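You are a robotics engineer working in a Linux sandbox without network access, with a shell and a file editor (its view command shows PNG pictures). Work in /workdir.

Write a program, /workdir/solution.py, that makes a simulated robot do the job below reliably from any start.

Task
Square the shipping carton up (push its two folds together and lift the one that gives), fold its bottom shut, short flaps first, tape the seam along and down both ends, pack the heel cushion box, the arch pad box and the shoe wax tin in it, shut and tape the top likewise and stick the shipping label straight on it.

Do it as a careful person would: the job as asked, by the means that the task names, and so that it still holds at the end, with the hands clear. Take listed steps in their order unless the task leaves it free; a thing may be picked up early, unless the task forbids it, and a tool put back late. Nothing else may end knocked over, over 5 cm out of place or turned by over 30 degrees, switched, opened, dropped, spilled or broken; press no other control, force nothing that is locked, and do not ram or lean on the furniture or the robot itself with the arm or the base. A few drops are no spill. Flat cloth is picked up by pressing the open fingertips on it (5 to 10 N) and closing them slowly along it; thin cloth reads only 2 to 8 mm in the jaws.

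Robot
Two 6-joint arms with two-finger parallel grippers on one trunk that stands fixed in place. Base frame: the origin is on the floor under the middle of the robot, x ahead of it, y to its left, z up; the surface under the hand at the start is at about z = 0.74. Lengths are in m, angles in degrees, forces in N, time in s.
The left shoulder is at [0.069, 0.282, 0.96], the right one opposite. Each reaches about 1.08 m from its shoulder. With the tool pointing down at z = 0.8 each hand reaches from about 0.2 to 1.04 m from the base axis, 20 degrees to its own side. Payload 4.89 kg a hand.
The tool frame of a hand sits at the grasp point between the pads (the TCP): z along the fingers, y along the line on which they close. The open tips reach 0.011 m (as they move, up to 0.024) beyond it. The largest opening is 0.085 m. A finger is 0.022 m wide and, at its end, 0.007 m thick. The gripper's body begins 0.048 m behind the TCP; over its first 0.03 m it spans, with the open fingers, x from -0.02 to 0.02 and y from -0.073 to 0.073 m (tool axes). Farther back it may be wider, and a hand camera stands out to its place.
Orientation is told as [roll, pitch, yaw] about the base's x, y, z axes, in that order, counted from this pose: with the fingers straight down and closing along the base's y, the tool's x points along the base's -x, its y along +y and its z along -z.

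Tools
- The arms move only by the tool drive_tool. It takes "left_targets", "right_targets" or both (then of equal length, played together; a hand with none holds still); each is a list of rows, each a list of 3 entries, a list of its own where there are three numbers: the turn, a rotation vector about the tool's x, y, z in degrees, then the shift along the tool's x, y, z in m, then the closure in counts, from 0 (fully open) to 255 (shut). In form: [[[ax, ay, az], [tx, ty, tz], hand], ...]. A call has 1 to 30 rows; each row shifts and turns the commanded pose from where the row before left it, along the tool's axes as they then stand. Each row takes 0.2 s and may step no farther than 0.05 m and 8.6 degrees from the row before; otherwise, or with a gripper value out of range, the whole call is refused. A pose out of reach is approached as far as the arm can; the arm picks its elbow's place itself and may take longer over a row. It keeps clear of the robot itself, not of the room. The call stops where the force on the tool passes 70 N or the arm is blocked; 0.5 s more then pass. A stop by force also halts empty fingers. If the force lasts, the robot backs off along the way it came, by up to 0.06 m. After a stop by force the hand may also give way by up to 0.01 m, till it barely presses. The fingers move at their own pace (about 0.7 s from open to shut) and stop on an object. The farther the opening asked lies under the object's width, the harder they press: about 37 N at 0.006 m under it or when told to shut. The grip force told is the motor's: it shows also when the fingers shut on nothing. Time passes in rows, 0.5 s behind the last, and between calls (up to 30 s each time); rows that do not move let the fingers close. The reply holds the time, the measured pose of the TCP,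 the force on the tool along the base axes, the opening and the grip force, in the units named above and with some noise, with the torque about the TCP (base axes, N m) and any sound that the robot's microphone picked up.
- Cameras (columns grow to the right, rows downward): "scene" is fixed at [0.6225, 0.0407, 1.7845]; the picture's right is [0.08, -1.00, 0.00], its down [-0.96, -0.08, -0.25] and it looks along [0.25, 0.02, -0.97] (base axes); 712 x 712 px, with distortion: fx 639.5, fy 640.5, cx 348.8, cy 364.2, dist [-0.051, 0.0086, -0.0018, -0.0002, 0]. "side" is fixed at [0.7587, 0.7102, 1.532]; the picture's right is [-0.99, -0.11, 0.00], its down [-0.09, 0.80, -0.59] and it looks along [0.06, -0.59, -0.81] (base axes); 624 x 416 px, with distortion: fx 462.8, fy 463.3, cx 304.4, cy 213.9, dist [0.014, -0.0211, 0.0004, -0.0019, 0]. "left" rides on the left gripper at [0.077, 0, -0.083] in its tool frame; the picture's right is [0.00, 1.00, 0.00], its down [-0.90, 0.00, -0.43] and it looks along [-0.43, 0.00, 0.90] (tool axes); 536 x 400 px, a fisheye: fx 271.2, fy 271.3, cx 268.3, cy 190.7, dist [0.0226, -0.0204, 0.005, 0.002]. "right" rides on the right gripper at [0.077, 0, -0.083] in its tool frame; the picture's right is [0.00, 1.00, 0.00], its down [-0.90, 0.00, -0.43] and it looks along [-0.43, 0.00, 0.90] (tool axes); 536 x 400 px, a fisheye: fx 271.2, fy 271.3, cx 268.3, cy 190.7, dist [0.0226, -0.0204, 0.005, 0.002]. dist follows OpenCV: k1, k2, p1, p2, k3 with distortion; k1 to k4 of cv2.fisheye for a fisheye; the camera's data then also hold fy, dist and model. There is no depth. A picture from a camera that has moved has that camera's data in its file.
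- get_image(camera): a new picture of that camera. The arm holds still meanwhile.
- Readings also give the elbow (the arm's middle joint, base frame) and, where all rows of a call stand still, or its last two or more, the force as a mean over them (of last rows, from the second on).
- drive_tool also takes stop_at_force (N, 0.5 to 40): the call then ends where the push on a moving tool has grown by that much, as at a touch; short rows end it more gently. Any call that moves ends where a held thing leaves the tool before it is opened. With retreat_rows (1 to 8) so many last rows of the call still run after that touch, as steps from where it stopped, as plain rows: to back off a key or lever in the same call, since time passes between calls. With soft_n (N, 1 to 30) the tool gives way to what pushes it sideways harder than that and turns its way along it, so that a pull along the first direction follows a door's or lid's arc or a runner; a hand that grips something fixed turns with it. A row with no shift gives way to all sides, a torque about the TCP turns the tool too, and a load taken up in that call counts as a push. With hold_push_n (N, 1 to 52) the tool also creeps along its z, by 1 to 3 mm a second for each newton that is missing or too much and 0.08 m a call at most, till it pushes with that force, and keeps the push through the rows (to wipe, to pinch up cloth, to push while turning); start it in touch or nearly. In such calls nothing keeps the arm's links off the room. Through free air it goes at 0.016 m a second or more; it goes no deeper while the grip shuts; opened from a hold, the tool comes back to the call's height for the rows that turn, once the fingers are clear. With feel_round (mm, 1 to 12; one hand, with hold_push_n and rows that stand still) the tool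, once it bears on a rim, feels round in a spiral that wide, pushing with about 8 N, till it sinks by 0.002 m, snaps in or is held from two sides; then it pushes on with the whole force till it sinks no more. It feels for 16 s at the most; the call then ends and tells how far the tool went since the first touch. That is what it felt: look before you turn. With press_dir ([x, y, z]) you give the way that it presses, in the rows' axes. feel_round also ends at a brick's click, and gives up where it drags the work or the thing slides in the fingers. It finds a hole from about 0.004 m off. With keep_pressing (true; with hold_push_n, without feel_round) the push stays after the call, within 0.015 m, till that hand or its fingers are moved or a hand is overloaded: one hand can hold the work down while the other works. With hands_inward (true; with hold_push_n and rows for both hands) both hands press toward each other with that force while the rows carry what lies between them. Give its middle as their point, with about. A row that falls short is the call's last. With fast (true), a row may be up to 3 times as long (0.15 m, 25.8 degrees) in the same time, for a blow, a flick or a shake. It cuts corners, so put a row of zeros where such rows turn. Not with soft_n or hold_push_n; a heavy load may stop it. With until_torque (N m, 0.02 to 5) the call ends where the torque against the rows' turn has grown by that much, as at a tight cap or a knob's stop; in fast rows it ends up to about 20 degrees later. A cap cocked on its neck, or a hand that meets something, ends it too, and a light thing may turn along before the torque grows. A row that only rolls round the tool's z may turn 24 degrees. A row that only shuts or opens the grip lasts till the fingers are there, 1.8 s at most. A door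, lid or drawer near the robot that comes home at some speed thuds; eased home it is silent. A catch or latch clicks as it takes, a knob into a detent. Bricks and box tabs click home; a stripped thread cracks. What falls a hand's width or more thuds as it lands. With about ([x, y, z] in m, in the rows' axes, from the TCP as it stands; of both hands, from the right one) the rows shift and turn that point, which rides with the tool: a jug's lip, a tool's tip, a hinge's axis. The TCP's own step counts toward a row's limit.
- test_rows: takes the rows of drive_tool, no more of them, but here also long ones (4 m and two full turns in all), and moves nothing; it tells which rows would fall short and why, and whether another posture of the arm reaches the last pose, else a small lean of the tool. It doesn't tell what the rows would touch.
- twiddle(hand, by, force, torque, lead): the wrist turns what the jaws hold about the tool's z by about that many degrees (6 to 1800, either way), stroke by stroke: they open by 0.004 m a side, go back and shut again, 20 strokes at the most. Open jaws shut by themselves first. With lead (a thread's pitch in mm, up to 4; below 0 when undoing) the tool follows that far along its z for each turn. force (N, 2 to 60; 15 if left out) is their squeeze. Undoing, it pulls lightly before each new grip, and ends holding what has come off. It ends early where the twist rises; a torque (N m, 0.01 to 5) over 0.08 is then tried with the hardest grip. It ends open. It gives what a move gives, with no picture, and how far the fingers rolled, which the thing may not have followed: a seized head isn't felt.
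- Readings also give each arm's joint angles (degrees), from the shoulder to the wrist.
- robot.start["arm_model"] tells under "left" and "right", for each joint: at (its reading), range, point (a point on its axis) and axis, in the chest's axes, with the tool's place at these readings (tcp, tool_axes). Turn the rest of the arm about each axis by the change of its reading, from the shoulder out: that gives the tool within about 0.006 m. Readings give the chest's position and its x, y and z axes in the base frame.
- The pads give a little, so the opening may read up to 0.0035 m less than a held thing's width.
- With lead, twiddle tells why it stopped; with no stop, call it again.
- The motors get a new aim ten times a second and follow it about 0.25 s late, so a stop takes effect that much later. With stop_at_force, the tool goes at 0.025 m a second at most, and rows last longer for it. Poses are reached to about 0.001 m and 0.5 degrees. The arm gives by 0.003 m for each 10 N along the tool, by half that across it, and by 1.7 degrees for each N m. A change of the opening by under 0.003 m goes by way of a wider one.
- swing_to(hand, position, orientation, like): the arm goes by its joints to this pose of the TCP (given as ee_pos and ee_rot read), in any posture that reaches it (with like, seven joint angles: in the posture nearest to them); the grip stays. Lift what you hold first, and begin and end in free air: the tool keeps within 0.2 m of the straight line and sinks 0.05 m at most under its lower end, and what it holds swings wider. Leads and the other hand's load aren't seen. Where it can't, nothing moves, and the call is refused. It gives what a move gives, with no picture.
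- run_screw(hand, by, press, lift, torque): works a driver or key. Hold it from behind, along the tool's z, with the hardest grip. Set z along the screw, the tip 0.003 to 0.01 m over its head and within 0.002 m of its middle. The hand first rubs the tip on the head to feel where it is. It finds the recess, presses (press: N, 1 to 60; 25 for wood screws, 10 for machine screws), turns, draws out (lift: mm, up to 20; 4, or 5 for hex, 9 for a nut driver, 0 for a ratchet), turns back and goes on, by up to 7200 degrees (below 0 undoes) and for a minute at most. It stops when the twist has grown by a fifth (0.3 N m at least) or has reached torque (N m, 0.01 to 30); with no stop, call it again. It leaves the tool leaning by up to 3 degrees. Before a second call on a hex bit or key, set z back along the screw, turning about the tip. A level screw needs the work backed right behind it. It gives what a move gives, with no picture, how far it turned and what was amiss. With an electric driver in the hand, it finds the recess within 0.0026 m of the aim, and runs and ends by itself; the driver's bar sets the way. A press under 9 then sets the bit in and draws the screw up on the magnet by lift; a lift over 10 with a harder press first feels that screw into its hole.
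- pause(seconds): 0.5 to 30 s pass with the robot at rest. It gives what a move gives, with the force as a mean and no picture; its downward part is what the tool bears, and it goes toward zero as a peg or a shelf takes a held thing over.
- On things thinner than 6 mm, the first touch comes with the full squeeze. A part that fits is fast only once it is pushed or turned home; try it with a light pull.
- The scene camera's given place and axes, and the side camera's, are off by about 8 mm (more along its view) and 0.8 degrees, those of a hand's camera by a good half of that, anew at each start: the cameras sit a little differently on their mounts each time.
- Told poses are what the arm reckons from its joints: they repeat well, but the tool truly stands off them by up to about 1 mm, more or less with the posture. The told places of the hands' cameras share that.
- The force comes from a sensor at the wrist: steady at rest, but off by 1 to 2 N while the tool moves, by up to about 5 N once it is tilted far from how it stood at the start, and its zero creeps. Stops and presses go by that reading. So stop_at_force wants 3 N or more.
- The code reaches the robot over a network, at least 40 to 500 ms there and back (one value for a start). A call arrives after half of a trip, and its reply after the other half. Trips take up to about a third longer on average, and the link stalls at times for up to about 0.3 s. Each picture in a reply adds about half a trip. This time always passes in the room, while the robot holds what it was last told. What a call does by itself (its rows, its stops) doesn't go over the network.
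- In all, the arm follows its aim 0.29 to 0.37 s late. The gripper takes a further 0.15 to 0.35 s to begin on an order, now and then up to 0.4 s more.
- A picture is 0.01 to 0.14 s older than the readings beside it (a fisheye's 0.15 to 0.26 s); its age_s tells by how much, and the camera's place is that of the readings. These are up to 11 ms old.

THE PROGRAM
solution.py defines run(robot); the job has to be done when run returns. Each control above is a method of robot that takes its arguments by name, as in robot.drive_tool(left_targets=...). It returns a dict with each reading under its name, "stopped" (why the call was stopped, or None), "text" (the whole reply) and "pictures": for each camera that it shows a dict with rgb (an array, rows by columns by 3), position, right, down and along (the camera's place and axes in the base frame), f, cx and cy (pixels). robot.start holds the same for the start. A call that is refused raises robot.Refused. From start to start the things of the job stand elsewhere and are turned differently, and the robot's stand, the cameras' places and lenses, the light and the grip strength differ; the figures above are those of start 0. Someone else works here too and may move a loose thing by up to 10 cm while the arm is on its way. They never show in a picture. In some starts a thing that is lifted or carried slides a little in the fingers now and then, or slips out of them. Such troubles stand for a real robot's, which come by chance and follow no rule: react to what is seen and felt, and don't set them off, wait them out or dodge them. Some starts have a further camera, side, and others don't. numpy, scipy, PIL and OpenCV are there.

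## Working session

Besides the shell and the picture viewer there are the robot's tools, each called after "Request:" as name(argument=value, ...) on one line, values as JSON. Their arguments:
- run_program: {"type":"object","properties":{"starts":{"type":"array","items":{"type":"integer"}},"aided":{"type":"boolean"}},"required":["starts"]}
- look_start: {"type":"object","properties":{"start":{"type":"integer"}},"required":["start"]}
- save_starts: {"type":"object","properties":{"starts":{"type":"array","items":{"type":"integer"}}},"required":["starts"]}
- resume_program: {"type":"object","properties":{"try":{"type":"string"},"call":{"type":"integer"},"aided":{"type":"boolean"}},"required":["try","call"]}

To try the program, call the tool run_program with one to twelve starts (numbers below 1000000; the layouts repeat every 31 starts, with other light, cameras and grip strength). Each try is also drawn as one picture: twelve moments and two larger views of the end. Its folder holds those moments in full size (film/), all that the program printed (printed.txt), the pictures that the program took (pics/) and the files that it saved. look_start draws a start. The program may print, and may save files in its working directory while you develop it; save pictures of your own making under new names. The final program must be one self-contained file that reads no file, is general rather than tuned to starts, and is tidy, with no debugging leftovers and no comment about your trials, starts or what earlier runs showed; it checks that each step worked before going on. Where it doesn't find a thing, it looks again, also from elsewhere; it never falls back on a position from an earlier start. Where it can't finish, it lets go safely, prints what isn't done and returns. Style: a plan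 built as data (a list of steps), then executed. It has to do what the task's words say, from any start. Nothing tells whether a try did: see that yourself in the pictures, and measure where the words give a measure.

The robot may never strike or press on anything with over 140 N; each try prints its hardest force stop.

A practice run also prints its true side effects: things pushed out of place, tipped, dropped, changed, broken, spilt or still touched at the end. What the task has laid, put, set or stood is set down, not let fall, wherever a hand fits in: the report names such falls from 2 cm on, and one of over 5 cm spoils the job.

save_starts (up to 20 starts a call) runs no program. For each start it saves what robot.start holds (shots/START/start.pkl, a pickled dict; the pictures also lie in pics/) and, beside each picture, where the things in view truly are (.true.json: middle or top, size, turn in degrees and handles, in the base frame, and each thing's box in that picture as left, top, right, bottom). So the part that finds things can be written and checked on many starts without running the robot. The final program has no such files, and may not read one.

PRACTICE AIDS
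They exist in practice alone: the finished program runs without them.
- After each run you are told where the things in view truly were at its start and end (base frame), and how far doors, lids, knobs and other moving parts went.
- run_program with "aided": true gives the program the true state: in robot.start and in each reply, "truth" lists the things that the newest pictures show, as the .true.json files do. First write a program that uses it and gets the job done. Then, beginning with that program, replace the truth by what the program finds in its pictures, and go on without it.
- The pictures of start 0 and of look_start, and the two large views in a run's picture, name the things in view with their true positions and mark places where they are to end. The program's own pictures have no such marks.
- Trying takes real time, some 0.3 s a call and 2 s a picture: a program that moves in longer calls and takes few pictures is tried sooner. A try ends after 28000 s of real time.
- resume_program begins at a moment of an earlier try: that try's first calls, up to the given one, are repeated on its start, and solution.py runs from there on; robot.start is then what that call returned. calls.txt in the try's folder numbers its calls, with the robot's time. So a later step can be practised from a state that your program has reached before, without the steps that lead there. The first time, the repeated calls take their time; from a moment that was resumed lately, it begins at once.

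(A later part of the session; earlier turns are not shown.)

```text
truly, at the end (base frame, m): shipping carton middle [0.794, 0.111, 0.792], turned -39.0 degrees; heel cushion box middle [0.728, 0.084, 0.765], turned 52.0 degrees; shipping carton inside top [0.736, 0.04, 0.748], turned -39.0 degrees; arch pad box middle [0.778, 0.034, 0.762], turned 51.0 degrees; shoe wax tin middle [0.674, 0.019, 0.76], turned 113.0 degrees; shipping label middle [0.713, 0.009, 0.845], turned -130.0 degrees; label feeder middle [0.708, -0.333, 0.777], turned -65.0 degrees; shipping carton left top flap middle [0.686, 0.082, 0.839], turned to 89.9 degrees (shut 90.0, open 0.0); shipping carton left wall middle [0.651, 0.11, 0.792], turned to 88.9 degrees (shut 90.0, open 0.0); red tape gun middle [0.885, -0.329, 0.769], turned 84.0 degrees; order board middle [0.894, 0.371, 0.744], turned 108.0 degrees; shipping carton front top flap middle [0.765, 0.076, 0.843], turned to 90.1 degrees (shut 90.0, open 0.0)
truly, parts that move: shipping carton back bottom flap turns from 90 (shut) to 0 (open) degrees: 0 at the start, 0 to 90.3 on the way, 90 at the end; shipping carton right bottom flap turns from 90 (shut) to 0 (open) degrees: -0 at the start, -0 to 122.7 on the way, 89.7 at the end; shipping carton left bottom flap turns from 90 (shut) to 0 (open) degrees: 0 at the start, 0 to 116.3 on the way, 89.7 at the end; shipping carton front bottom flap turns from 90 (shut) to 0 (open) degrees: 0 at the start, 0 to 90.3 on the way, 90 at the end; shipping carton left wall turns from 90 (shut) to 0 (open) degrees: 2 at the start, 2 to 131.8 on the way, 88.9 at the end; shipping carton left top flap turns from 90 (shut) to 0 (open) degrees: 0 at the start, 0 to 114.3 on the way, 89.9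 at the end; shipping carton front top flap turns from 90 (shut) to 0 (open) degrees: 0 at the start, -1 to 90.3 on the way, 90.1 at the end; shipping carton back wall turns from 90 (shut) to 0 (open) degrees: 178 at the start, 48.2 to 178 on the way, 91.1 at the end
The carton is packed, taped and labelled.

start 197: the program ran to its end; ended at 851 s after 405 calls; force stops 0; side effects: none; picture: runs/055_start197/film.png
truly, at the start (base frame, m): shipping carton middle [0.807, 0.081, 0.742], turned -85.0 degrees; heel cushion box middle [0.841, 0.351, 0.767], turned -110.0 degrees; shipping carton inside top [0.762, 0.077, 0.833], turned -85.0 degrees; arch pad box middle [0.916, 0.323, 0.764], turned -110.0 degrees; shoe wax tin middle [0.991, 0.296, 0.761], turned -110.0 degrees; shipping label middle [0.784, -0.286, 0.815], turned -88.0 degrees; shipping carton back bottom flap middle [0.726, -0.106, 0.752], turned to 0.0 degrees (shut 90.0, open 0.0); label feeder middle [0.798, -0.285, 0.777], turned -88.0 degrees; shipping carton back wall middle [0.822, -0.098, 0.752], turned to 178.0 degrees (shut 90.0, open 0.0); shipping carton front bottom flap middle [0.711, 0.073, 0.742], turned to 0.0 degrees (shut 90.0, open 0.0); shipping carton right top flap middle [0.916, -0.11, 0.745], turned to -0.0 degrees (shut 90.0, open 0.0); shipping carton left bottom flap middle [0.713, 0.093, 0.749], turned to 0.0 degrees (shut 90.0, open 0.0); shipping carton back top flap middle [0.918, -0.089, 0.752], turned to 0.0 degrees (shut 90.0, open 0.0); order board middle [0.915, 0.324, 0.744], turned -110.0 degrees
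truly, at the end (base frame, m): shipping carton middle [0.789, 0.113, 0.792], turned -37.0 degrees; heel cushion box middle [0.725, 0.084, 0.765], turned -127.0 degrees; shipping carton inside top [0.733, 0.04, 0.748], turned -37.0 degrees; arch pad box middle [0.777, 0.035, 0.762], turned -127.0 degrees; shoe wax tin middle [0.676, 0.015, 0.76], turned -179.0 degrees; shipping label middle [0.714, 0.005, 0.845], turned -128.0 degrees; label feeder middle [0.798, -0.285, 0.777], turned -88.0 degrees; shipping carton left top flap middle [0.684, 0.079, 0.839], turned to 89.9 degrees (shut 90.0, open 0.0); shipping carton left wall middle [0.646, 0.106, 0.792], turned to 87.9 degrees (shut 90.0, open 0.0); shipping carton front top flap middle [0.761, 0.076, 0.843], turned to 90.1 degrees (shut 90.0, open 0.0)
truly, parts that move: shipping carton back bottom flap turns from 90 (shut) to 0 (open) degrees: 0 at the start, 0 to 90.3 on the way, 90 at the end; shipping carton back wall turns from 90 (shut) to 0 (open) degrees: 178 at the start, 48 to 178 on the way, 92.1 at the end; shipping carton front bottom flap turns from 90 (shut) to 0 (open) degrees: 0 at the start, -2.6 to 90.3 on the way, 90 at the end; shipping carton right top flap turns from 90 (shut) to 0 (open) degrees: -0 at the start, -0.1 to 113.1 on the way, 89.9 at the end; shipping carton left bottom flap turns from 90 (shut) to 0 (open) degrees: 0 at the start, 0 to 115.9 on the way, 89.7 at the end; shipping carton back top flap turns from 90 (shut) to 0 (open) degrees: 0 at the start, -2.6 to 90.3 on the way, 90.1 at the end; shipping carton left wall turns from 90 (shut) to 0 (open) degrees: 2 at the start, 2 to 132 on the way, 87.9 at the end; shipping carton left top flap turns from 90 (shut) to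 0 (open) degrees: 0 at the start, 0 to 113.4 on the way, 89.9 at the end
Trouble while trying to tape the bottom: the tape gun has slipped out of the fingers.
The carton is packed, taped and labelled.

start 200: the program ran to its end; ended at 912 s after 403 calls; force stops 0; side effects: none; picture: runs/055_start200/film.png
truly, at the start (base frame, m): shipping carton middle [0.838, 0.17, 0.742], turned -90.0 degrees; heel cushion box middle [0.946, 0.53, 0.767], turned -177.0 degrees; shipping carton inside top [0.793, 0.17, 0.833], turned -90.0 degrees; arch pad box middle [0.95, 0.45, 0.764], turned -177.0 degrees; shoe wax tin middle [0.954, 0.371, 0.761], turned -177.0 degrees; shipping label middle [0.759, -0.24, 0.815], turned -90.0 degrees; shipping carton back bottom flap middle [0.742, -0.01, 0.752], turned to 0.0 degrees (shut 90.0, open 0.0); shipping carton right bottom flap middle [0.746, -0.03, 0.745], turned to -0.0 degrees (shut 90.0, open 0.0); label feeder middle [0.773, -0.24, 0.777], turned -90.0 degrees; shipping carton left bottom flap middle [0.746, 0.19, 0.749], turned to 0.0 degrees (shut 90.0, open 0.0); shipping carton front bottom flap middle [0.742, 0.17, 0.742], turned to 0.0 degrees (shut 90.0, open 0.0); shipping carton back wall middle [0.838, -0.01, 0.752], turned to 178.0 degrees (shut 90.0, open 0.0)
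truly, at the end (base frame, m): shipping carton middle [0.794, 0.116, 0.792], turned -39.0 degrees; heel cushion box middle [0.726, 0.09, 0.765], turned 52.0 degrees; shipping carton inside top [0.736, 0.045, 0.748], turned -39.0 degrees; arch pad box middle [0.778, 0.039, 0.762], turned 51.0 degrees; shoe wax tin middle [0.675, 0.024, 0.76], turned 132.0 degrees; shipping label middle [0.715, 0.013, 0.845], turned -129.0 degrees; label feeder middle [0.773, -0.24, 0.777], turned -90.0 degrees; shipping carton left top flap middle [0.686, 0.086, 0.839], turned to 89.8 degrees (shut 90.0, open 0.0); shipping carton left wall middle [0.65, 0.115, 0.792], turned to 89.0 degrees (shut 90.0, open 0.0); shipping carton front top flap middle [0.765, 0.081, 0.843], turned to 90.1 degrees (shut 90.0, open 0.0)
truly, parts that move: shipping carton back bottom flap turns from 90 (shut) to 0 (open) degrees: 0 at the start, 0 to 90.3 on the way, 90 at the end; shipping carton right bottom flap turns from 90 (shut) to 0 (open) degrees: -0 at the start, -0 to 123.9 on the way, 89.7 at the end; shipping carton left bottom flap turns from 90 (shut) to 0 (open) degrees: 0 at the start, 0 to 115.4 on the way, 89.7 at the end; shipping carton front bottom flap turns from 90 (shut) to 0 (open) degrees: 0 at the start, -1.2 to 90.3 on the way, 90 at the end; shipping carton back wall turns from 90 (shut) to 0 (open) degrees: 178 at the start, 48.5 to 178 on the way, 91 at the end; shipping carton left wall turns from 90 (shut) to 0 (open) degrees: 2 at the start, 2 to 131.5 on the way, 89 at the end; shipping carton left top flap turns from 90 (shut) to 0 (open) degrees: 0 at the start, 0 to 112.8 on the way, 89.8 at the end; shipping carton front top flap turns from 90 (shut) to 0 (open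) degrees: 0 at the start, -1 to 90.3 on the way, 90.1 at the end
Trouble while trying to pack the shoe wax tin: the shoe wax tin is not in the fingers.
The carton is packed, taped and labelled.

start 203: the program ran to its end; ended at 743 s after 384 calls; force stops 0; side effects: none; picture: runs/055_start203/film.png
truly, at the start (base frame, m): shipping carton middle [0.794, 0.037, 0.742], turned -91.0 degrees; heel cushion box middle [0.742, 0.417, 0.767], turned -154.0 degrees; shipping carton inside top [0.749, 0.037, 0.833], turned -91.0 degrees; arch pad box middle [0.778, 0.345, 0.764], turned -154.0 degrees; shoe wax tin middle [0.813, 0.274, 0.761], turned -154.0 degrees; shipping label middle [0.726, -0.356, 0.815], turned -87.0 degrees; shipping carton back bottom flap middle [0.695, -0.142, 0.752], turned to 0.0 degrees (shut 90.0, open 0.0); shipping carton right bottom flap middle [0.698, -0.162, 0.745], turned to -0.0 degrees (shut 90.0, open 0.0); shipping carton back wall middle [0.791, -0.143, 0.752], turned to 178.0 degrees (shut 90.0, open 0.0); label feeder middle [0.74, -0.355, 0.777], turned -87.0 degrees; order board middle [0.777, 0.347, 0.744], turned -154.0 degrees; shipping carton back top flap middle [0.887, -0.145, 0.752], turned to 0.0 degrees (shut 90.0, open 0.0); shipping carton front bottom flap middle [0.697, 0.038, 0.742], turned to 0.0 degrees (shut 90.0, open 0.0); shipping carton left bottom flap middle [0.702, 0.058, 0.749], turned to 0.0 degrees (shut 90.0, open 0.0); shipping carton left wall middle [0.794, 0.057, 0.749], turned to 2.0 degrees (shut 90.0, open 0.0); red tape gun middle [0.916, -0.392, 0.769], turned 91.0 degrees
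truly, at the end (base frame, m): shipping carton middle [0.793, 0.066, 0.792], turned -40.0 degrees; heel cushion box middle [0.726, 0.039, 0.765], turned -129.0 degrees; shipping carton inside top [0.735, -0.004, 0.748], turned -40.0 degrees; arch pad box middle [0.777, -0.009, 0.762], turned -130.0 degrees; shoe wax tin middle [0.673, -0.025, 0.76], turned -149.0 degrees; shipping label middle [0.714, -0.036, 0.845], turned -130.0 degrees; label feeder middle [0.74, -0.355, 0.777], turned -87.0 degrees; order board middle [0.777, 0.347, 0.744], turned -154.0 degrees; red tape gun middle [0.917, -0.393, 0.769], turned 90.0 degrees
truly, parts that move: shipping carton back bottom flap turns from 90 (shut) to 0 (open) degrees: 0 at the start, 0 to 90.3 on the way, 90 at the end; shipping carton right bottom flap turns from 90 (shut) to 0 (open) degrees: -0 at the start, -0 to 125 on the way, 89.7 at the end; shipping carton back wall turns from 90 (shut) to 0 (open) degrees: 178 at the start, 48.6 to 178 on the way, 90.7 at the end; shipping carton back top flap turns from 90 (shut) to 0 (open) degrees: 0 at the start, -1.7 to 90.3 on the way, 90.1 at the end; shipping carton front bottom flap turns from 90 (shut) to 0 (open) degrees: 0 at the start, 0 to 90.3 on the way, 90 at the end; shipping carton left bottom flap turns from 90 (shut) to 0 (open) degrees: 0 at the start, 0 to 114.6 on the way, 89.7 at the end; shipping carton left wall turns from 90 (shut) to 0 (open) degrees: 2 at the start, 2 to 131.4 on the way, 89.3 at the end; shipping carton left top flap turns from 90 (shut) to 0 (open) degrees: 0 at the start, 0 to 112.5 on the way, 89.9 at the end
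The carton is packed, taped and labelled.

start 206: the program ran to its end; ended at 799 s after 387 calls; force stops 0; side effects: none; picture: runs/055_start206/film.png
truly, at the start (base frame, m): shipping carton middle [0.817, 0.127, 0.742], turned -93.0 degrees; heel cushion box middle [0.861, 0.337, 0.767], turned 80.0 degrees; shipping carton inside top [0.773, 0.13, 0.833], turned -93.0 degrees; arch pad box middle [0.782, 0.351, 0.764], turned 80.0 degrees; shoe wax tin middle [0.704, 0.365, 0.761], turned 80.0 degrees; shipping label middle [0.726, -0.263, 0.815], turned -94.0 degrees; order board middle [0.784, 0.351, 0.744], turned 80.0 degrees; shipping carton back bottom flap middle [0.712, -0.047, 0.752], turned to 0.0 degrees (shut 90.0, open 0.0); shipping carton right bottom flap middle [0.715, -0.068, 0.745], turned to -0.0 degrees (shut 90.0, open 0.0); label feeder middle [0.74, -0.264, 0.777], turned -94.0 degrees; shipping carton left bottom flap middle [0.726, 0.152, 0.749], turned to 0.0 degrees (shut 90.0, open 0.0); shipping carton back wall middle [0.808, -0.052, 0.752], turned to 178.0 degrees (shut 90.0, open 0.0); shipping carton right wall middle [0.807, -0.072, 0.745], turned to 2.0 degrees (shut 90.0, open 0.0); shipping carton front bottom flap middle [0.721, 0.132, 0.742], turned to 0.0 degrees (shut 90.0, open 0.0); shipping carton left wall middle [0.818, 0.148, 0.749], turned to 2.0 degrees (shut 90.0, open 0.0); shipping carton left top flap middle [0.911, 0.143, 0.749], turned to 0.0 degrees (shut 90.0, open 0.0)
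truly, at the end (base frame, m): shipping carton middle [0.794, 0.109, 0.792], turned -40.0 degrees; heel cushion box middle [0.726, 0.085, 0.765], turned 50.0 degrees; shipping carton inside top [0.734, 0.039, 0.748], turned -40.0 degrees; arch pad box middle [0.775, 0.032, 0.762], turned 50.0 degrees; shoe wax tin middle [0.673, 0.02, 0.76], turned 84.0 degrees; shipping label middle [0.714, 0.007, 0.845], turned -131.0 degrees; label feeder middle [0.74, -0.264, 0.777], turned -94.0 degrees; order board middle [0.784, 0.351, 0.744], turned 80.0 degrees; shipping carton left top flap middle [0.686, 0.081, 0.839], turned to 89.8 degrees (shut 90.0, open 0.0); shipping carton left wall middle [0.65, 0.11, 0.792], turned to 88.9 degrees (shut 90.0, open 0.0); red tape gun middle [0.899, -0.332, 0.769], turned 93.0 degrees; shipping carton front top flap middle [0.764, 0.074, 0.843], turned to 90.1 degrees (shut 90.0, open 0.0)
truly, parts that move: shipping carton back bottom flap turns from 90 (shut) to 0 (open) degrees: 0 at the start, 0 to 90.3 on the way, 90 at the end; shipping carton right bottom flap turns from 90 (shut) to 0 (open) degrees: -0 at the start, -0 to 125.1 on the way, 89.7 at the end; shipping carton left bottom flap turns from 90 (shut) to 0 (open) degrees: 0 at the start, 0 to 115.3 on the way, 89.7 at the end; shipping carton back wall turns from 90 (shut) to 0 (open) degrees: 178 at the start, 48.6 to 178 on the way, 91.1 at the end; shipping carton right wall turns from 90 (shut) to 0 (open) degrees: 2 at the start, 2 to 131.4 on the way, 88.9 at the end; shipping carton front bottom flap turns from 90 (shut) to 0 (open) degrees: 0 at the start, 0 to 90.3 on the way, 90 at the end; shipping carton left wall turns from 90 (shut) to 0 (open) degrees: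 2 at the start, 2 to 131.4 on the way, 88.9 at the end; shipping carton left top flap turns from 90 (shut) to 0 (open) degrees: 0 at the start, 0 to 114 on the way, 89.8 at the end
The carton is packed, taped and labelled.

start 209: the program ran to its end; ended at 709 s after 371 calls; force stops 0; side effects: none; picture: runs/055_start209/film.png
truly, at the start (base frame, m): heel cushion box middle [0.695, 0.466, 0.767], turned -76.0 degrees; shipping carton inside top [0.713, 0.183, 0.833], turned -97.0 degrees; arch pad box middle [0.772, 0.485, 0.764], turned -76.0 degrees; shoe wax tin middle [0.849, 0.503, 0.761], turned -76.0 degrees; shipping label middle [0.722, -0.26, 0.815], turned -87.0 degrees; shipping carton right bottom flap middle [0.642, -0.01, 0.745], turned to -0.0 degrees (shut 90.0, open 0.0); shipping carton back bottom flap middle [0.641, 0.01, 0.752], turned to 0.0 degrees (shut 90.0, open 0.0); shipping carton right wall middle [0.734, -0.021, 0.745], turned to 2.0 degrees (shut 90.0, open 0.0); shipping carton back wall middle [0.736, -0.001, 0.752], turned to 178.0 degrees (shut 90.0, open 0.0); label feeder middle [0.736, -0.259, 0.777], turned -87.0 degrees; shipping carton right top flap middle [0.826, -0.032, 0.745], turned to -0.0 degrees (shut 90.0, open 0.0); shipping carton back top flap middle [0.832, -0.012, 0.752], turned to 0.0 degrees (shut 90.0, open 0.0); shipping carton front bottom flap middle [0.662, 0.189, 0.742], turned to 0.0 degrees (shut 90.0, open 0.0); shipping carton left bottom flap middle [0.668, 0.209, 0.749], turned to 0.0 degrees (shut 90.0, open 0.0); shipping carton left wall middle [0.76, 0.198, 0.749], turned to 2.0 degrees (shut 90.0, open 0.0); order board middle [0.771, 0.484, 0.744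], turned -76.0 degrees
truly, at the end (base frame, m): shipping carton middle [0.792, 0.124, 0.792], turned -39.0 degrees; heel cushion box middle [0.727, 0.097, 0.765], turned -128.0 degrees; shipping carton inside top [0.734, 0.053, 0.748], turned -39.0 degrees; arch pad box middle [0.778, 0.046, 0.762], turned -129.0 degrees; shoe wax tin middle [0.674, 0.032, 0.76], turned -70.0 degrees; shipping label middle [0.715, 0.02, 0.845], turned -129.0 degrees; label feeder middle [0.736, -0.259, 0.777], turned -87.0 degrees; order board middle [0.771, 0.484, 0.744], turned -76.0 degrees; shipping carton left top flap middle [0.685, 0.093, 0.839], turned to 89.9 degrees (shut 90.0, open 0.0); shipping carton left wall middle [0.649, 0.121, 0.792], turned to 88.0 degrees (shut 90.0, open 0.0); shipping carton front top flap middle [0.763, 0.088, 0.843], turned to 90.1 degrees (shut 90.0, open 0.0)
truly, parts that move: shipping carton right bottom flap turns from 90 (shut) to 0 (open) degrees: -0 at the start, -0 to 125.7 on the way, 89.7 at the end; shipping carton back bottom flap turns from 90 (shut) to 0 (open) degrees: 0 at the start, 0 to 90.3 on the way, 90 at the end; shipping carton right wall turns from 90 (shut) to 0 (open) degrees: 2 at the start, 2 to 130.6 on the way, 88 at the end; shipping carton back wall turns from 90 (shut) to 0 (open) degrees: 178 at the start, 49.4 to 178 on the way, 92 at the end; shipping carton right top flap turns from 90 (shut) to 0 (open) degrees: -0 at the start, -0 to 113.5 on the way, 89.9 at the end; shipping carton back top flap turns from 90 (shut) to 0 (open) degrees: 0 at the start, -2 to 90.3 on the way, 90.1 at the end; shipping carton front bottom flap turns from 90 (shut) to 0 (open) degrees: 0 at the start, 0 to 90.3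 on the way, 90 at the end; shipping carton left bottom flap turns from 90 (shut) to 0 (open) degrees: 0 at the start, 0 to 114.3 on the way, 89.7 at the end
The carton is packed, taped and labelled.

start 212: the program ran to its end; ended at 900 s after 402 calls; force stops 0; side effects: none; picture: runs/055_start212/film.png
truly, at the start (base frame, m): shipping carton middle [0.813, 0.072, 0.742], turned -67.0 degrees; heel cushion box middle [0.661, 0.417, 0.767], turned -109.0 degrees; shipping carton inside top [0.772, 0.054, 0.833], turned -67.0 degrees; arch pad box middle [0.737, 0.391, 0.764], turned -109.0 degrees; shoe wax tin middle [0.812, 0.365, 0.761], turned -109.0 degrees; shipping label middle [0.69, -0.285, 0.815], turned -110.0 degrees; label feeder middle [0.703, -0.29, 0.777], turned -110.0 degrees; shipping carton back bottom flap middle [0.795, -0.131, 0.752], turned to 0.0 degrees (shut 90.0, open 0.0); shipping carton right bottom flap middle [0.807, -0.148, 0.745], turned to -0.0 degrees (shut 90.0, open 0.0); order board middle [0.735, 0.392, 0.744], turned -109.0 degrees; shipping carton front bottom flap middle [0.724, 0.034, 0.742], turned to 0.0 degrees (shut 90.0, open 0.0); shipping carton left bottom flap middle [0.72, 0.054, 0.749], turned to 0.0 degrees (shut 90.0, open 0.0); shipping carton back wall middle [0.884, -0.093, 0.752], turned to 178.0 degrees (shut 90.0, open 0.0); shipping carton right wall middle [0.892, -0.112, 0.745], turned to 2.0 degrees (shut 90.0, open 0.0); shipping carton left wall middle [0.805, 0.09, 0.749], turned to 2.0 degrees (shut 90.0, open 0.0); red tape gun middle [0.91, -0.371, 0.769], turned 86.0 degrees
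truly, at the end (base frame, m): shipping carton middle [0.793, 0.109, 0.792], turned -39.0 degrees; heel cushion box middle [0.728, 0.083, 0.765], turned -128.0 degrees; shipping carton inside top [0.736, 0.038, 0.748], turned -39.0 degrees; arch pad box middle [0.779, 0.033, 0.762], turned -128.0 degrees; shoe wax tin middle [0.675, 0.016, 0.76], turned -106.0 degrees; shipping label middle [0.716, 0.007, 0.845], turned -129.0 degrees; label feeder middle [0.703, -0.29, 0.777], turned -110.0 degrees; order board middle [0.735, 0.392, 0.744], turned -109.0 degrees; shipping carton left top flap middle [0.687, 0.078, 0.839], turned to 89.9 degrees (shut 90.0, open 0.0); shipping carton left wall middle [0.65, 0.106, 0.792], turned to 88.5 degrees (shut 90.0, open 0.0); red tape gun middle [0.912, -0.37, 0.769], turned 85.0 degrees; shipping carton front top flap middle [0.765, 0.074, 0.843], turned to 90.1 degrees (shut 90.0, open 0.0)
truly, parts that move: shipping carton back bottom flap turns from 90 (shut) to 0 (open) degrees: 0 at the start, 0 to 90.3 on the way, 90 at the end; shipping carton right bottom flap turns from 90 (shut) to 0 (open) degrees: -0 at the start, -0 to 126.1 on the way, 89.7 at the end; shipping carton front bottom flap turns from 90 (shut) to 0 (open) degrees: 0 at the start, 0 to 90.3 on the way, 90 at the end; shipping carton left bottom flap turns from 90 (shut) to 0 (open) degrees: 0 at the start, 0 to 114.8 on the way, 89.7 at the end; shipping carton back wall turns from 90 (shut) to 0 (open) degrees: 178 at the start, 48.6 to 178 on the way, 91.5 at the end; shipping carton right wall turns from 90 (shut) to 0 (open) degrees: 2 at the start, 2 to 131.4 on the way, 88.5 at the end; shipping carton left wall turns from 90 (shut) to 0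 (open) degrees: 2 at the start, 2 to 131.4 on the way, 88.5 at the end; shipping carton left top flap turns from 90 (shut) to 0 (open) degrees: 0 at the start, 0 to 114.4 on the way, 89.9 at the end
Trouble while trying to pack the shoe wax tin: the shoe wax tin is not in the fingers.
The carton is packed, taped and labelled.

start 236: the program ran to its end; ended at 759 s after 405 calls; force stops 0; side effects: none; picture: runs/055_start236/film.png
truly, at the start (base frame, m): shipping carton middle [0.828, 0.108, 0.742], turned -74.0 degrees; heel cushion box middle [0.725, 0.427, 0.767], turned 178.0 degrees; shipping carton inside top [0.785, 0.096, 0.833], turned -74.0 degrees; arch pad box middle [0.722, 0.347, 0.764], turned 178.0 degrees; shoe wax tin middle [0.719, 0.268, 0.761], turned 178.0 degrees; shipping label middle [0.689, -0.277, 0.815], turned -63.0 degrees; label feeder middle [0.702, -0.27, 0.777], turned -63.0 degrees; shipping carton back bottom flap middle [0.784, -0.091, 0.752], turned to 0.0 degrees (shut 90.0, open 0.0); order board middle [0.722, 0.349, 0.744], turned 178.0 degrees; shipping carton front bottom flap middle [0.735, 0.082, 0.742], turned to 0.0 degrees (shut 90.0, open 0.0); shipping carton back wall middle [0.877, -0.065, 0.752], turned to 178.0 degrees (shut 90.0, open 0.0); shipping carton left bottom flap middle [0.734, 0.103, 0.749], turned to 0.0 degrees (shut 90.0, open 0.0); red tape gun middle [0.88, -0.346, 0.769], turned 87.0 degrees; shipping carton left wall middle [0.823, 0.128, 0.749], turned to 2.0 degrees (shut 90.0, open 0.0); shipping carton back top flap middle [0.969, -0.039, 0.752], turned to 0.0 degrees (shut 90.0, open 0.0)
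truly, at the end (base frame, m): shipping carton middle [0.795, 0.094, 0.792], turned -41.0 degrees; heel cushion box middle [0.731, 0.068, 0.765], turned -130.0 degrees; shipping carton inside top [0.735, 0.025, 0.748], turned -41.0 degrees; arch pad box middle [0.78, 0.018, 0.762], turned -131.0 degrees; shoe wax tin middle [0.674, 0.004, 0.76], turned -180.0 degrees; shipping label middle [0.714, -0.005, 0.845], turned -131.0 degrees; label feeder middle [0.702, -0.27, 0.777], turned -63.0 degrees; order board middle [0.722, 0.349, 0.744], turned 178.0 degrees; red tape gun middle [0.881, -0.345, 0.769], turned 86.0 degrees; shipping carton left top flap middle [0.687, 0.068, 0.839], turned to 89.9 degrees (shut 90.0, open 0.0); shipping carton left wall middle [0.652, 0.097, 0.792], turned to 88.7 degrees (shut 90.0, open 0.0)
truly, parts that move: shipping carton back bottom flap turns from 90 (shut) to 0 (open) degrees: 0 at the start, 0 to 90.3 on the way, 90 at the end; shipping carton front bottom flap turns from 90 (shut) to 0 (open) degrees: 0 at the start, 0 to 90.3 on the way, 90 at the end; shipping carton back wall turns from 90 (shut) to 0 (open) degrees: 178 at the start, 48.8 to 178 on the way, 91.3 at the end; shipping carton left bottom flap turns from 90 (shut) to 0 (open) degrees: 0 at the start, 0 to 118 on the way, 89.7 at the end; shipping carton left wall turns from 90 (shut) to 0 (open) degrees: 2 at the start, 2 to 131.2 on the way, 88.7 at the end; shipping carton back top flap turns from 90 (shut) to 0 (open) degrees: 0 at the start, -0.2 to 90.3 on the way, 90.1 at the end; shipping carton left top flap turns from 90 (shut) to 0 (open) degrees: 0 at the start, 0 to 113.4 on the way, 89.9 at the end; shipping carton front top flap turns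 from 90 (shut) to 0 (open) degrees: 0 at the start, -1.2 to 90.3 on the way, 90.1 at the end
Trouble while trying to pack the shoe wax tin: the shoe wax tin is not in the fingers.
The carton is packed, taped and labelled.

start 189: the program ran to its end; ended at 202 s after 93 calls; force stops 0; side effects: none; picture: runs/055_start189/film.png
truly, at the start (base frame, m): shipping carton middle [0.788, 0.02, 0.742], turned -90.0 degrees; heel cushion box middle [0.92, 0.336, 0.767], turned 138.0 degrees; shipping carton inside top [0.743, 0.02, 0.833], turned -90.0 degrees; arch pad box middle [0.867, 0.277, 0.764], turned 138.0 degrees; shoe wax tin middle [0.814, 0.218, 0.761], turned 138.0 degrees; shipping label middle [0.709, -0.39, 0.815], turned -90.0 degrees; label feeder middle [0.723, -0.39, 0.777], turned -90.0 degrees; shipping carton back bottom flap middle [0.692, -0.16, 0.752], turned to 0.0 degrees (shut 90.0, open 0.0); shipping carton back wall middle [0.788, -0.16, 0.752], turned to 178.0 degrees (shut 90.0, open 0.0); shipping carton back top flap middle [0.884, -0.16, 0.752], turned to 0.0 degrees (shut 90.0, open 0.0); shipping carton front bottom flap middle [0.692, 0.02, 0.742], turned to 0.0 degrees (shut 90.0, open 0.0); shipping carton left bottom flap middle [0.696, 0.04, 0.749], turned to 0.0 degrees (shut 90.0, open 0.0); red tape gun middle [0.888, -0.455, 0.769], turned 90.0 degrees
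truly, at the end (base frame, m): shipping carton middle [0.788, 0.022, 0.742], turned -90.0 degrees; heel cushion box middle [0.92, 0.336, 0.767], turned 138.0 degrees; shipping carton inside top [0.743, 0.022, 0.833], turned -90.0 degrees; arch pad box middle [0.867, 0.277, 0.764], turned 138.0 degrees; shoe wax tin middle [0.814, 0.218, 0.761], turned 138.0 degrees; shipping label middle [0.709, -0.39, 0.815], turned -90.0 degrees; label feeder middle [0.723, -0.39, 0.777], turned -90.0 degrees; shipping carton back bottom flap middle [0.692, -0.15, 0.799], turned to 0.0 degrees (shut 90.0, open 0.0); shipping carton right bottom flap middle [0.696, -0.174, 0.769], turned to -0.0 degrees (shut 90.0, open 0.0); red tape gun middle [0.888, -0.455, 0.769], turned 90.0 degrees; shipping carton back wall middle [0.788, -0.15, 0.799], turned to 162.7 degrees (shut 90.0, open 0.0); shipping carton right wall middle [0.788, -0.174, 0.769], turned to 17.3 degrees (shut 90.0, open 0.0); order board middle [0.868, 0.278, 0.744], turned 138.0 degrees
truly, parts that move: shipping carton back bottom flap turns from 90 (shut) to 0 (open) degrees: 0 at the start, 0 to 0 on the way, 0 at the end; shipping carton back wall turns from 90 (shut) to 0 (open) degrees: 178 at the start, 113.5 to 178 on the way, 162.7 at the end; shipping carton back top flap turns from 90 (shut) to 0 (open) degrees: 0 at the start, 0 to 0 on the way, -0 at the end; shipping carton front bottom flap turns from 90 (shut) to 0 (open) degrees: 0 at the start, 0 to 0.5 on the way, 0.5 at the end; shipping carton left bottom flap turns from 90 (shut) to 0 (open) degrees: 0 at the start, 0 to 0 on the way, 0 at the end; shipping carton left wall turns from 90 (shut) to 0 (open) degrees: 2 at the start, 2 to 66.5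 on the way, 17.3 at the end; shipping carton left top flap turns from 90 (shut) to 0 (open) degrees: 0 at the start, 0 to 0 on the way, -0 at the end; shipping carton front top flap turns from 90 (shut) to 0 (open) degrees: 0 at the start, 0 to 0 on the way, 0 at the end
Trouble while trying to set the carton square: the carton is no longer where it was.
Trouble while trying to set the carton square: the carton is no longer where it was.
Trouble while trying to set the carton square: the carton is no longer where it was.
Trouble while trying to set the carton square: the carton is no longer where it was.
Trouble while trying to set the carton square: the carton is no longer where it was.
Trouble while trying to set the carton square: the carton is no longer where it was.
Not done: set the carton square; stand it bottom up; turn its bottom seam to the gun; fold the short bottom flaps; fold the long bottom flaps; tape the bottom; put the gun back; check the bottom tape; lay the carton on its side; stand it top up; turn its top seam to the gun; pack the heel cushion box; pack the arch pad box; pack the shoe wax tin; fold the short top flaps; fold the long top flaps; tape the top; put the gun back; check the top tape; peel the label off the feeder; stick the label on; check the label; take the hands away.
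```

```bash
cd /workdir && sed -n 1,90p runs/055_start189/log.txt | cut -c1-170
```

```text
== step 0 find the things on the bench after call 0 rss 98
  1   1.7 survey:1153/tr[4] |l 642 324 1134 F-0.9 -0.1 0.0 o85.2 |r 642 -263 1134 F-0.4 0.2 0.0 o85.2
  6   7.8 survey:1159/tr[11] |l 755 79 1048 F-0.2 0.4 -0.5 o85.2 |r 656 -112 1048 F-0.1 0.1 0.9 o85.2
 10  12.5 survey:1159/tr[8] |l 656 -12 1049 F-0.6 -0.3 -0.2 o85.2 |r 755 -202 1048 F-0.5 -0.4 0.2 o85.2
   loc#0 tape gun 936.5 -309.5 90.5 | sh 0.74 fm 34 n 330 fits 3 cpu 3.6
   loc#1 label fee 708.9 -389.4 -0.1 74.8 | sh 0.90 fm 72 n 263 fits 3 cpu 1.2
   loc#2 heel cush 922.2 338.8 -41.3 9.0 0.0 | sh 0.52 fm 35 n 284 fits 3 cpu 1.6
   loc#3 arch pad  867.5 276.9 -41.7 9.0 0.0 | sh 0.72 fm 67 n 291 fits 3 cpu 1.5
   loc#4 shoe wax  813.9 217.5 0.0 9.0 0.0 | sh 0.80 fm 98 n 413 fits 3 cpu 0.6
   loc#5 order boa 869.6 279.8 -41.7 | sh 0.78 fm 64 n 467 fits 3 cpu 0.6
== step 1 make room at the folds of the carton after call 13 rss 205
== step 2 push the folds together and lift one after call 13 rss 205
 14  30.8 open_up:1384/tr/ap[22] |l 789 147 872 F-0.3 0.0 0.0 o52.4 |r 788 -285 875 F0.4 0.8 -0.4 o52.4
   loc#6 carton 789.0 -70.1 0.0 1.9 0.0 0.0 0.0 | sh 0.57 fm 50 n 286 fits 4 cpu 1.1
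 19  39.8 open_up:1388[3] |l 789 147 761 F-0.1 0.2 0.1 o52.4 |r 789 -284 765 F0.9 0.2 -0.2 o52.0
 20  42.1 open_up:1392[7] |l 788 141 761 F0.1 6.9 0.1 o52.4 |r 789 -278 794 F0.9 -5.6 -1.1 o52.4
 21  44.2 gives:1378[6] |l 790 140 761 F-1.4 28.7 0.9 o52.4 |r 790 -277 791 F0.2 -29.4 3.0 o52.4
 22  46.6 gives:1379[8] |l 789 141 761 F0.6 14.9 -0.2 o52.4 |r 790 -247 865 F1.6 -12.8 5.9 o52.4
 23  49.1 open_up:1396[8] |l 789 142 760 F0.1 4.8 -0.5 o52.4 |r 789 -174 925 F0.9 -4.1 4.0 o52.4
 24  52.9 open_up:1397[0] |l 788 142 761 F-0.1 4.3 -1.3 o52.4 |r 789 -174 925 F1.4 -3.3 3.4 o52.4
 25  55.5 open_up:1398[8] |l 789 147 792 F-0.5 0.7 -0.1 o52.4 |r 789 -274 856 F0.3 0.2 0.0 o52.4
 26  60.9 open_up:1401/tr/fi[19] |l 652 13 1038 F-0.3 0.2 -0.4 o85.2 |r 698 -197 1038 F-0.2 -1.3 0.8 o85.2
   loc#7 carton 788.1 -63.5 -0.1 17.4 0.0 0.0 0.0 | sh 0.78 fm 143 n 524 fits 8 cpu 1.5
   NOTFOUND#8 tape gun 936.5 -309.5 90.5 | sh 0.57 fm 15 n 119 fits 4 cpu 0.8
   loc#9 heel cush 900.1 336.6 -42.1 9.0 0.0 | sh 0.45 fm 21 n 117 fits 4 cpu 0.4
   NOTFOUND#10 arch pad  867.5 276.9 -41.7 9.0 0.0 | sh 0.37 fm 19 n 136 fits 4 cpu 0.4
   NOTFOUND#11 order boa 869.6 279.8 -41.7 | sh 0.38 fm 22 n 218 fits 4 cpu 0.4
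== step 3 set the carton square after call 30 rss 244
 31  72.9 set_square:1419/tr/ap[19] |l 585 -3 806 F-1.0 -0.6 -0.9 o0.0 |r 787 -281 871 F0.5 -0.1 0.0 o0.0
   loc#12 carton 765.8 -63.1 -0.0 17.4 0.0 0.0 0.0 | sh 0.59 fm 98 n 418 fits 4 cpu 0.9
FAILURE the carton is no longer where it was [('set_square', 1419), ('approach', 1130)]
PRINT Trouble while trying to set the carton square: the carton is no longer where it was.
 37  83.8 recover:1889/tr/fi[24] |l 712 87 1039 F-0.1 -0.1 -1.3 o85.2 |r 751 -221 1040 F0.1 -1.2 0.4 o85.2
   loc#13 carton 788.1 -63.4 0.0 17.7 0.0 0.0 0.0 | sh 0.78 fm 159 n 546 fits 8 cpu 1.3
   loc#14 arch pad  846.3 276.6 -41.6 9.0 0.0 | sh 0.48 fm 18 n 108 fits 4 cpu 0.4
   NOTFOUND#15 order boa 869.6 279.8 -41.7 | sh 0.44 fm 15 n 176 fits 4 cpu 0.4
== step 3 set the carton square after call 41 rss 245
 42  95.2 set_square:1419/tr/ap[24] |l 585 -3 806 F-0.8 -0.5 -0.4 o0.0 |r 788 -281 872 F0.4 0.5 -0.3 o0.0
   loc#16 carton 765.7 -62.6 -0.0 17.7 0.0 0.0 0.0 | sh 0.58 fm 87 n 423 fits 4 cpu 1.0
FAILURE the carton is no longer where it was [('set_square', 1419), ('approach', 1130)]
PRINT Trouble while trying to set the carton square: the carton is no longer where it was.
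 48 106.9 recover:1889/tr/fi[27] |l 609 -77 1040 F-0.9 -0.2 0.0 o85.2 |r 820 -212 1040 F0.7 -1.4 0.4 o85.2
   loc#17 carton 788.9 -63.6 0.0 17.2 0.0 0.0 0.0 | sh 0.75 fm 136 n 558 fits 11 cpu 2.3
   NOTFOUND#19 arch pad  846.3 276.6 -41.6 9.0 0.0 | sh 0.44 fm 19 n 118 fits 4 cpu 0.4
   NOTFOUND#20 order boa 869.6 279.8 -41.7 | sh 0.39 fm 23 n 210 fits 4 cpu 0.4
== step 3 set the carton square after call 52 rss 245
 53 120.4 set_square:1419/tr/ap[27] |l 586 -4 806 F-0.6 -0.6 -0.7 o0.0 |r 789 -281 871 F0.8 -0.1 -0.1 o0.0
   loc#21 carton 765.9 -63.0 -0.0 17.2 0.0 0.0 0.0 | sh 0.59 fm 99 n 430 fits 4 cpu 1.1
FAILURE the carton is no longer where it was [('set_square', 1419), ('approach', 1130)]
PRINT Trouble while trying to set the carton square: the carton is no longer where it was.
 59 132.3 recover:1889/tr/fi[27] |l 794 94 1039 F0.2 0.5 -1.2 o85.2 |r 820 -212 1039 F0.5 -1.4 0.4 o85.2
   loc#22 carton 788.8 -63.7 0.1 17.6 0.0 0.0 0.0 | sh 0.78 fm 147 n 514 fits 8 cpu 1.6
== step 3 set the carton square after call 63 rss 245
 64 144.0 set_square:1419/tr/ap[27] |l 587 -4 807 F-0.9 -0.4 -0.6 o0.0 |r 789 -280 872 F1.5 0.1 0.0 o0.0
   SYNC left 1.6 0.1 0.5 -0.2 -0.0 0.0
   loc#23 carton 765.8 -62.6 0.0 17.6 0.0 0.0 0.0 | sh 0.60 fm 89 n 406 fits 4 cpu 1.1
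FAILURE the carton is no longer where it was [('set_square', 1419), ('approach', 1130)]
PRINT Trouble while trying to set the carton square: the carton is no longer where it was.
 70 150.7 free_hands:1875[4] |l 553 -4 849 F-0.8 -0.9 -1.2 o10.0
 71 156.1 recover:1889/tr/fi[19] |l 627 17 1039 F-0.4 -0.1 -0.4 o84.8 |r 674 -192 1039 F0.3 -1.1 0.7 o85.2
   loc#24 carton 788.2 -63.6 -0.1 17.4 0.0 0.0 0.0 | sh 0.76 fm 138 n 543 fits 8 cpu 1.5
   NOTFOUND#25 tape gun 936.5 -309.5 90.5 | sh 0.60 fm 14 n 114 fits 4 cpu 0.8
   NOTFOUND#26 heel cush 899.9 336.6 -42.2 9.0 0.0 | sh 0.45 fm 23 n 123 fits 4 cpu 0.4
   NOTFOUND#27 arch pad  846.3 276.6 -41.6 9.0 0.0 | sh 0.43 fm 19 n 135 fits 4 cpu 0.4
   NOTFOUND#28 order boa 869.6 279.8 -41.7 | sh 0.49 fm 19 n 243 fits 4 cpu 0.5
== step 3 set the carton square after call 75 rss 245
 76 168.1 set_square:1419/tr/ap[19] |l 584 -4 806 F-1.0 -0.1 -0.6 o0.0 |r 788 -281 870 F0.6 0.3 0.1 o0.0
   loc#29 carton 765.8 -63.0 -0.0 17.4 0.0 0.0 0.0 | sh 0.58 fm 98 n 419 fits 4 cpu 1.1
FAILURE the carton is no longer where it was [('set_square', 1419), ('approach', 1130)]
PRINT Trouble while trying to set the carton square: the carton is no longer where it was.
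 82 179.5 recover:1889/tr/fi[24] |l 711 87 1038 F-0.1 0.2 -1.0 o85.2 |r 752 -221 1039 F0.2 -1.1 0.9 o85.2
   loc#30 carton 788.1 -63.3 0.0 17.6 0.0 0.0 0.0 | sh 0.78 fm 160 n 547 fits 8 cpu 1.6
   NOTFOUND#33 order boa 869.6 279.8 -41.7 | sh 0.46 fm 15 n 174 fits 4 cpu 0.5
== step 3 set the carton square after call 86 rss 245
 87 191.8 set_square:1419/tr/ap[24] |l 584 -4 806 F-0.6 -0.5 -0.5 o0.0 |r 788 -280 871 F0.8 0.3 0.2 o0.0
   SYNC right 0.3 1.5 -0.1 -0.1 0.1 -0.2
   loc#34 carton 765.8 -62.8 -0.0 17.6 0.0 0.0 0.0 | sh 0.58 fm 87 n 408 fits 4 cpu 1.1
FAILURE the carton is no longer where it was [('set_square', 1419), ('approach', 1130)]
PRINT Trouble while trying to set the carton square: the carton is no longer where it was.
 93 201.4 withdraw:1860/tr[14] |l 620 420 1078 F0.0 0.2 -0.1 o85.2 |r 620 -419 1080 F0.4 -0.2 -0.2 o85.2
PRINT Not done: set the carton square; stand it bottom up; turn its bottom seam to the gun; fold the short bottom flaps; fold the long bottom flaps; tape the bottom; put 
```

```bash
cd /workdir && for r in 054_start199 055_start200 055_start212 055_start236; do echo "## $r"; grep -B9 -A16 "FAILURE the shoe wax" runs/$r/log.txt | grep -v "^PRINT\|SYNC" | cut -c1-190; done
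```

```text
## 054_start199
272 604.1 set_down:1607/gr[1] |l 779 -74 776 F-0.1 -0.1 0.3 o58.4
273 606.5 pack:1786[7] |l 778 -75 996 F-0.2 -0.1 -0.3 o58.4
274 611.4 is_packed:1137/tr[19] |l 734 -76 1023 F-0.6 -0.4 -0.4 o85.1
   cover printed yellow free 1.00 blue 0.187 yellow 0.107 red 0.000 view 99
== step 16 pack the shoe wax tin after call 276 rss 330
277 616.4 take:1553/tr/ap[9] |l 773 247 856 F-0.5 -0.2 0.1 o75.2
281 623.2 take:1555[3] |l 761 236 778 F-0.1 0.2 1.0 o75.2
282 625.0 take:1557/gr[1] |l 761 236 778 F0.1 0.1 0.8 o0.0
283 627.0 take:1559/gr[1] |l 761 236 778 F-0.1 0.1 0.8 o75.2
FAILURE the shoe wax tin is not in the fingers [('pack', 1777), ('take', 1561)]
285 630.1 free_hands:1871[4] |l 767 241 837 F0.1 0.3 0.0 o75.2
286 633.5 recover:1885/tr/fi[10] |l 706 384 1037 F0.7 -0.2 -0.6 o85.1 |r 748 77 1036 F1.2 0.4 1.5 o85.1
   loc#44 shoe wax  821.4 284.1 0.0 9.0 0.0 | sh 0.84 fm 65 n 198 fits 4 cpu 0.3
291 640.1 recover:1885/tr/fi[8] |l 683 82 1062 F0.3 -0.2 0.1 o85.1 |r 722 -226 1061 F0.6 0.1 0.3 o85.1
   loc#45 carton 736.7 -68.0 48.2 87.7 0.5 1.0 270.0 | sh 0.91 fm 129 n 438 fits 4 cpu 0.8
== step 16 pack the shoe wax tin after call 295 rss 330
296 647.4 take:1553/tr/ap[9] |l 834 296 855 F-0.5 -0.5 0.4 o75.2
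300 654.3 take:1555[3] |l 821 284 777 F-0.1 0.2 0.6 o75.2
301 656.6 take:1557/gr[1] |l 821 284 778 F-0.4 0.0 3.2 o55.2
302 658.4 take:1567[4] |l 811 284 846 F-0.1 0.3 -1.1 o55.2
   HELD#47 shoe wax tin -1.7 0.5 1.5 -0.9 share 1.00 firm 9 seen 43
305 664.3 pack:1778/tr/ap[13] |l 679 -77 990 F0.1 0.2 -0.4 o55.2
   loc#48 carton 736.3 -67.9 47.8 87.7 0.5 1.0 270.0 | sh 0.77 fm 36 n 145 fits 1 cpu 0.1
## 055_start200
248 571.5 set_down:1611/gr[1] |l 776 41 778 F-0.4 -0.4 0.0 o58.3
249 573.9 pack:1790[7] |l 777 41 995 F-0.2 -0.6 -0.7 o58.3
250 577.3 is_packed:1137/tr[11] |l 743 44 1023 F-0.1 -0.3 -0.5 o85.3
   cover printed yellow free 1.00 blue 0.157 yellow 0.141 red 0.000 view 90
== step 16 pack the shoe wax tin after call 252 rss 330
253 582.7 take:1557/tr/ap[11] |l 955 388 855 F0.4 -0.6 -0.8 o75.3
257 589.8 take:1559[3] |l 957 370 777 F-0.3 -0.4 0.6 o75.3
258 592.0 take:1561/gr[1] |l 957 370 778 F-0.3 -0.4 0.2 o0.0
259 593.9 take:1563/gr[1] |l 957 370 778 F-1.0 -0.7 0.3 o75.3
FAILURE the shoe wax tin is not in the fingers [('pack', 1781), ('take', 1565)]
261 597.2 free_hands:1875[4] |l 958 379 836 F-0.9 -0.2 -0.2 o75.3
262 599.8 recover:1889/tr/fi[7] |l 903 520 1037 F0.5 -0.2 0.0 o85.3
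   loc#41 shoe wax  976.6 429.2 0.0 9.0 0.0 | sh 0.83 fm 46 n 132 fits 4 cpu 0.2
266 606.1 recover:1889/tr/fi[10] |l 681 197 1060 F-0.3 -0.4 0.1 o85.3 |r 721 -109 1061 F0.6 1.1 -1.1 o84.9
   loc#42 carton 736.4 48.1 48.5 88.2 1.0 1.1 270.0 | sh 0.91 fm 114 n 411 fits 4 cpu 0.7
== step 16 pack the shoe wax tin after call 270 rss 330
      choose [np.float64(0.075), 0] 0.016
271 613.9 take:1557/tr/ap[11] |l 972 445 855 F-0.5 -0.9 -0.4 o75.3
275 621.0 take:1559[3] |l 977 428 776 F-0.3 0.2 0.4 o75.3
276 623.2 take:1561/gr[1] |l 977 428 777 F0.1 0.7 0.5 o55.2
277 625.1 take:1571[4] |l 967 428 846 F1.0 -0.5 -0.5 o55.2
   HELD#44 shoe wax tin -0.9 2.6 1.2 -0.3 share 0.93 firm 11 seen 45
280 631.0 pack:1782/tr/ap[14] |l 680 38 990 F-0.2 -0.9 -0.2 o55.2
## 055_start212
247 564.0 set_down:1611/gr[1] |l 776 36 776 F-0.4 0.3 0.1 o58.0
248 566.4 pack:1790[7] |l 776 37 994 F-0.6 -0.1 -1.0 o58.0
249 569.8 is_packed:1137/tr[11] |l 741 39 1023 F0.4 0.7 -0.4 o85.0
   cover printed yellow free 1.00 blue 0.182 yellow 0.143 red 0.000 view 90
== step 16 pack the shoe wax tin after call 251 rss 335
252 575.8 take:1557/tr/ap[14] |l 822 378 855 F-0.3 -0.3 -1.6 o74.9
256 582.8 take:1559[3] |l 812 365 777 F0.4 0.8 -0.3 o74.9
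257 585.1 take:1561/gr[1] |l 812 364 776 F-0.3 0.1 -1.2 o0.0
258 587.1 take:1563/gr[1] |l 812 364 776 F0.1 0.3 -1.1 o74.9
FAILURE the shoe wax tin is not in the fingers [('pack', 1781), ('take', 1565)]
260 590.3 free_hands:1875[4] |l 819 370 836 F-0.8 0.3 -2.0 o74.9
261 593.6 recover:1889/tr/fi[9] |l 757 514 1036 F-0.8 -1.3 -0.4 o85.0 |r 721 234 1036 F-1.3 0.6 0.1 o85.3
   loc#48 shoe wax  748.1 372.4 0.0 9.0 0.0 | sh 0.81 fm 36 n 135 fits 4 cpu 0.2
266 600.4 recover:1889/tr/fi[9] |l 679 193 1061 F-0.1 -0.2 -0.5 o85.0 |r 720 -115 1062 F0.0 0.2 -0.4 o85.3
   loc#49 carton 736.1 42.4 48.8 88.1 0.9 0.6 270.0 | sh 0.92 fm 134 n 478 fits 4 cpu 0.7
== step 16 pack the shoe wax tin after call 270 rss 335
271 607.7 take:1557/tr/ap[10] |l 760 385 855 F0.2 0.2 -0.9 o74.9
275 614.7 take:1559[3] |l 748 370 776 F1.0 0.2 -0.9 o74.9
276 617.1 take:1561/gr[1] |l 748 370 777 F0.9 0.5 -1.0 o55.4
277 619.0 take:1571[4] |l 738 371 846 F0.1 -0.2 -1.8 o55.4
   HELD#51 shoe wax tin -1.0 1.7 1.4 -1.2 share 1.00 firm 11 seen 45
280 624.5 pack:1782/tr/ap[11] |l 678 33 989 F0.1 0.3 -1.2 o55.4
   loc#52 carton 736.5 42.2 49.0 88.1 0.9 0.6 270.0 | sh 0.86 fm 51 n 231 fits 1 cpu 0.1
   HELD#53 shoe wax tin 0.3 2.0 -0.7 0.1 share 1.00 firm 11 seen 45
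286 637.9 pack:1785[11] |l 670 21 822 F0.4 1.1 -1.5 o55.4
## 055_start236
248 472.8 set_down:1611/gr[1] |l 778 20 776 F-0.3 0.0 0.1 o58.4
249 474.9 pack:1790[7] |l 778 20 995 F-0.3 0.0 -0.1 o58.4
250 478.0 is_packed:1137/tr[11] |l 745 23 1023 F-0.1 -0.4 0.0 o85.1
   cover printed yellow free 1.00 blue 0.165 yellow 0.118 red 0.000 view 90
== step 16 pack the shoe wax tin after call 252 rss 333
253 483.3 take:1557/tr/ap[16] |l 732 279 855 F-0.2 -0.3 -0.5 o75.2
257 488.9 take:1559[3] |l 720 266 777 F-0.7 0.1 -0.2 o75.2
258 491.0 take:1561/gr[1] |l 720 266 777 F-0.6 0.2 -0.2 o0.0
259 492.7 take:1563/gr[1] |l 720 266 777 F-0.5 -0.3 -0.2 o75.2
FAILURE the shoe wax tin is not in the fingers [('pack', 1781), ('take', 1565)]
261 495.3 free_hands:1875[4] |l 726 273 836 F-0.5 -0.1 -0.8 o75.2
262 498.3 recover:1889/tr/fi[10] |l 666 416 1036 F-0.1 0.4 -0.9 o85.1 |r 706 108 1036 F0.4 -2.4 -0.1 o85.1
   loc#41 shoe wax  725.6 359.5 0.0 9.0 0.0 | sh 0.94 fm 37 n 124 fits 4 cpu 0.3
267 502.7 recover:1889/tr/fi[7] |l 683 177 1060 F-0.8 0.2 0.1 o85.1 |r 723 -132 1061 F0.6 -2.0 0.0 o85.1
   loc#42 carton 737.5 26.4 48.1 88.1 0.7 0.5 270.0 | sh 0.93 fm 126 n 435 fits 4 cpu 0.7
== step 16 pack the shoe wax tin after call 271 rss 333
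272 508.2 take:1557/tr/ap[10] |l 738 371 854 F-0.7 -0.6 -0.3 o75.2
276 513.7 take:1559[3] |l 726 358 776 F-0.3 -0.1 -0.1 o75.2
277 515.8 take:1561/gr[1] |l 726 358 777 F-0.5 0.1 -0.1 o55.7
278 517.3 take:1571[4] |l 716 358 846 F-0.5 0.1 -1.0 o55.7
   HELD#44 shoe wax tin -2.4 2.4 1.1 -0.7 share 1.00 firm 10 seen 44
281 521.9 pack:1782/tr/ap[12] |l 681 17 989 F-0.5 0.5 -0.8 o55.7
   loc#45 carton 737.6 25.9 48.1 88.1 0.7 0.5 270.0 | sh 0.82 fm 51 n 197 fits 1 cpu 0.1
   HELD#46 shoe wax tin -1.2 2.3 -0.2 0.2 share 1.00 firm 11 seen 45
287 533.0 pack:1785[11] |l 672 7 821 F-0.2 0.2 -1.0 o55.7
```

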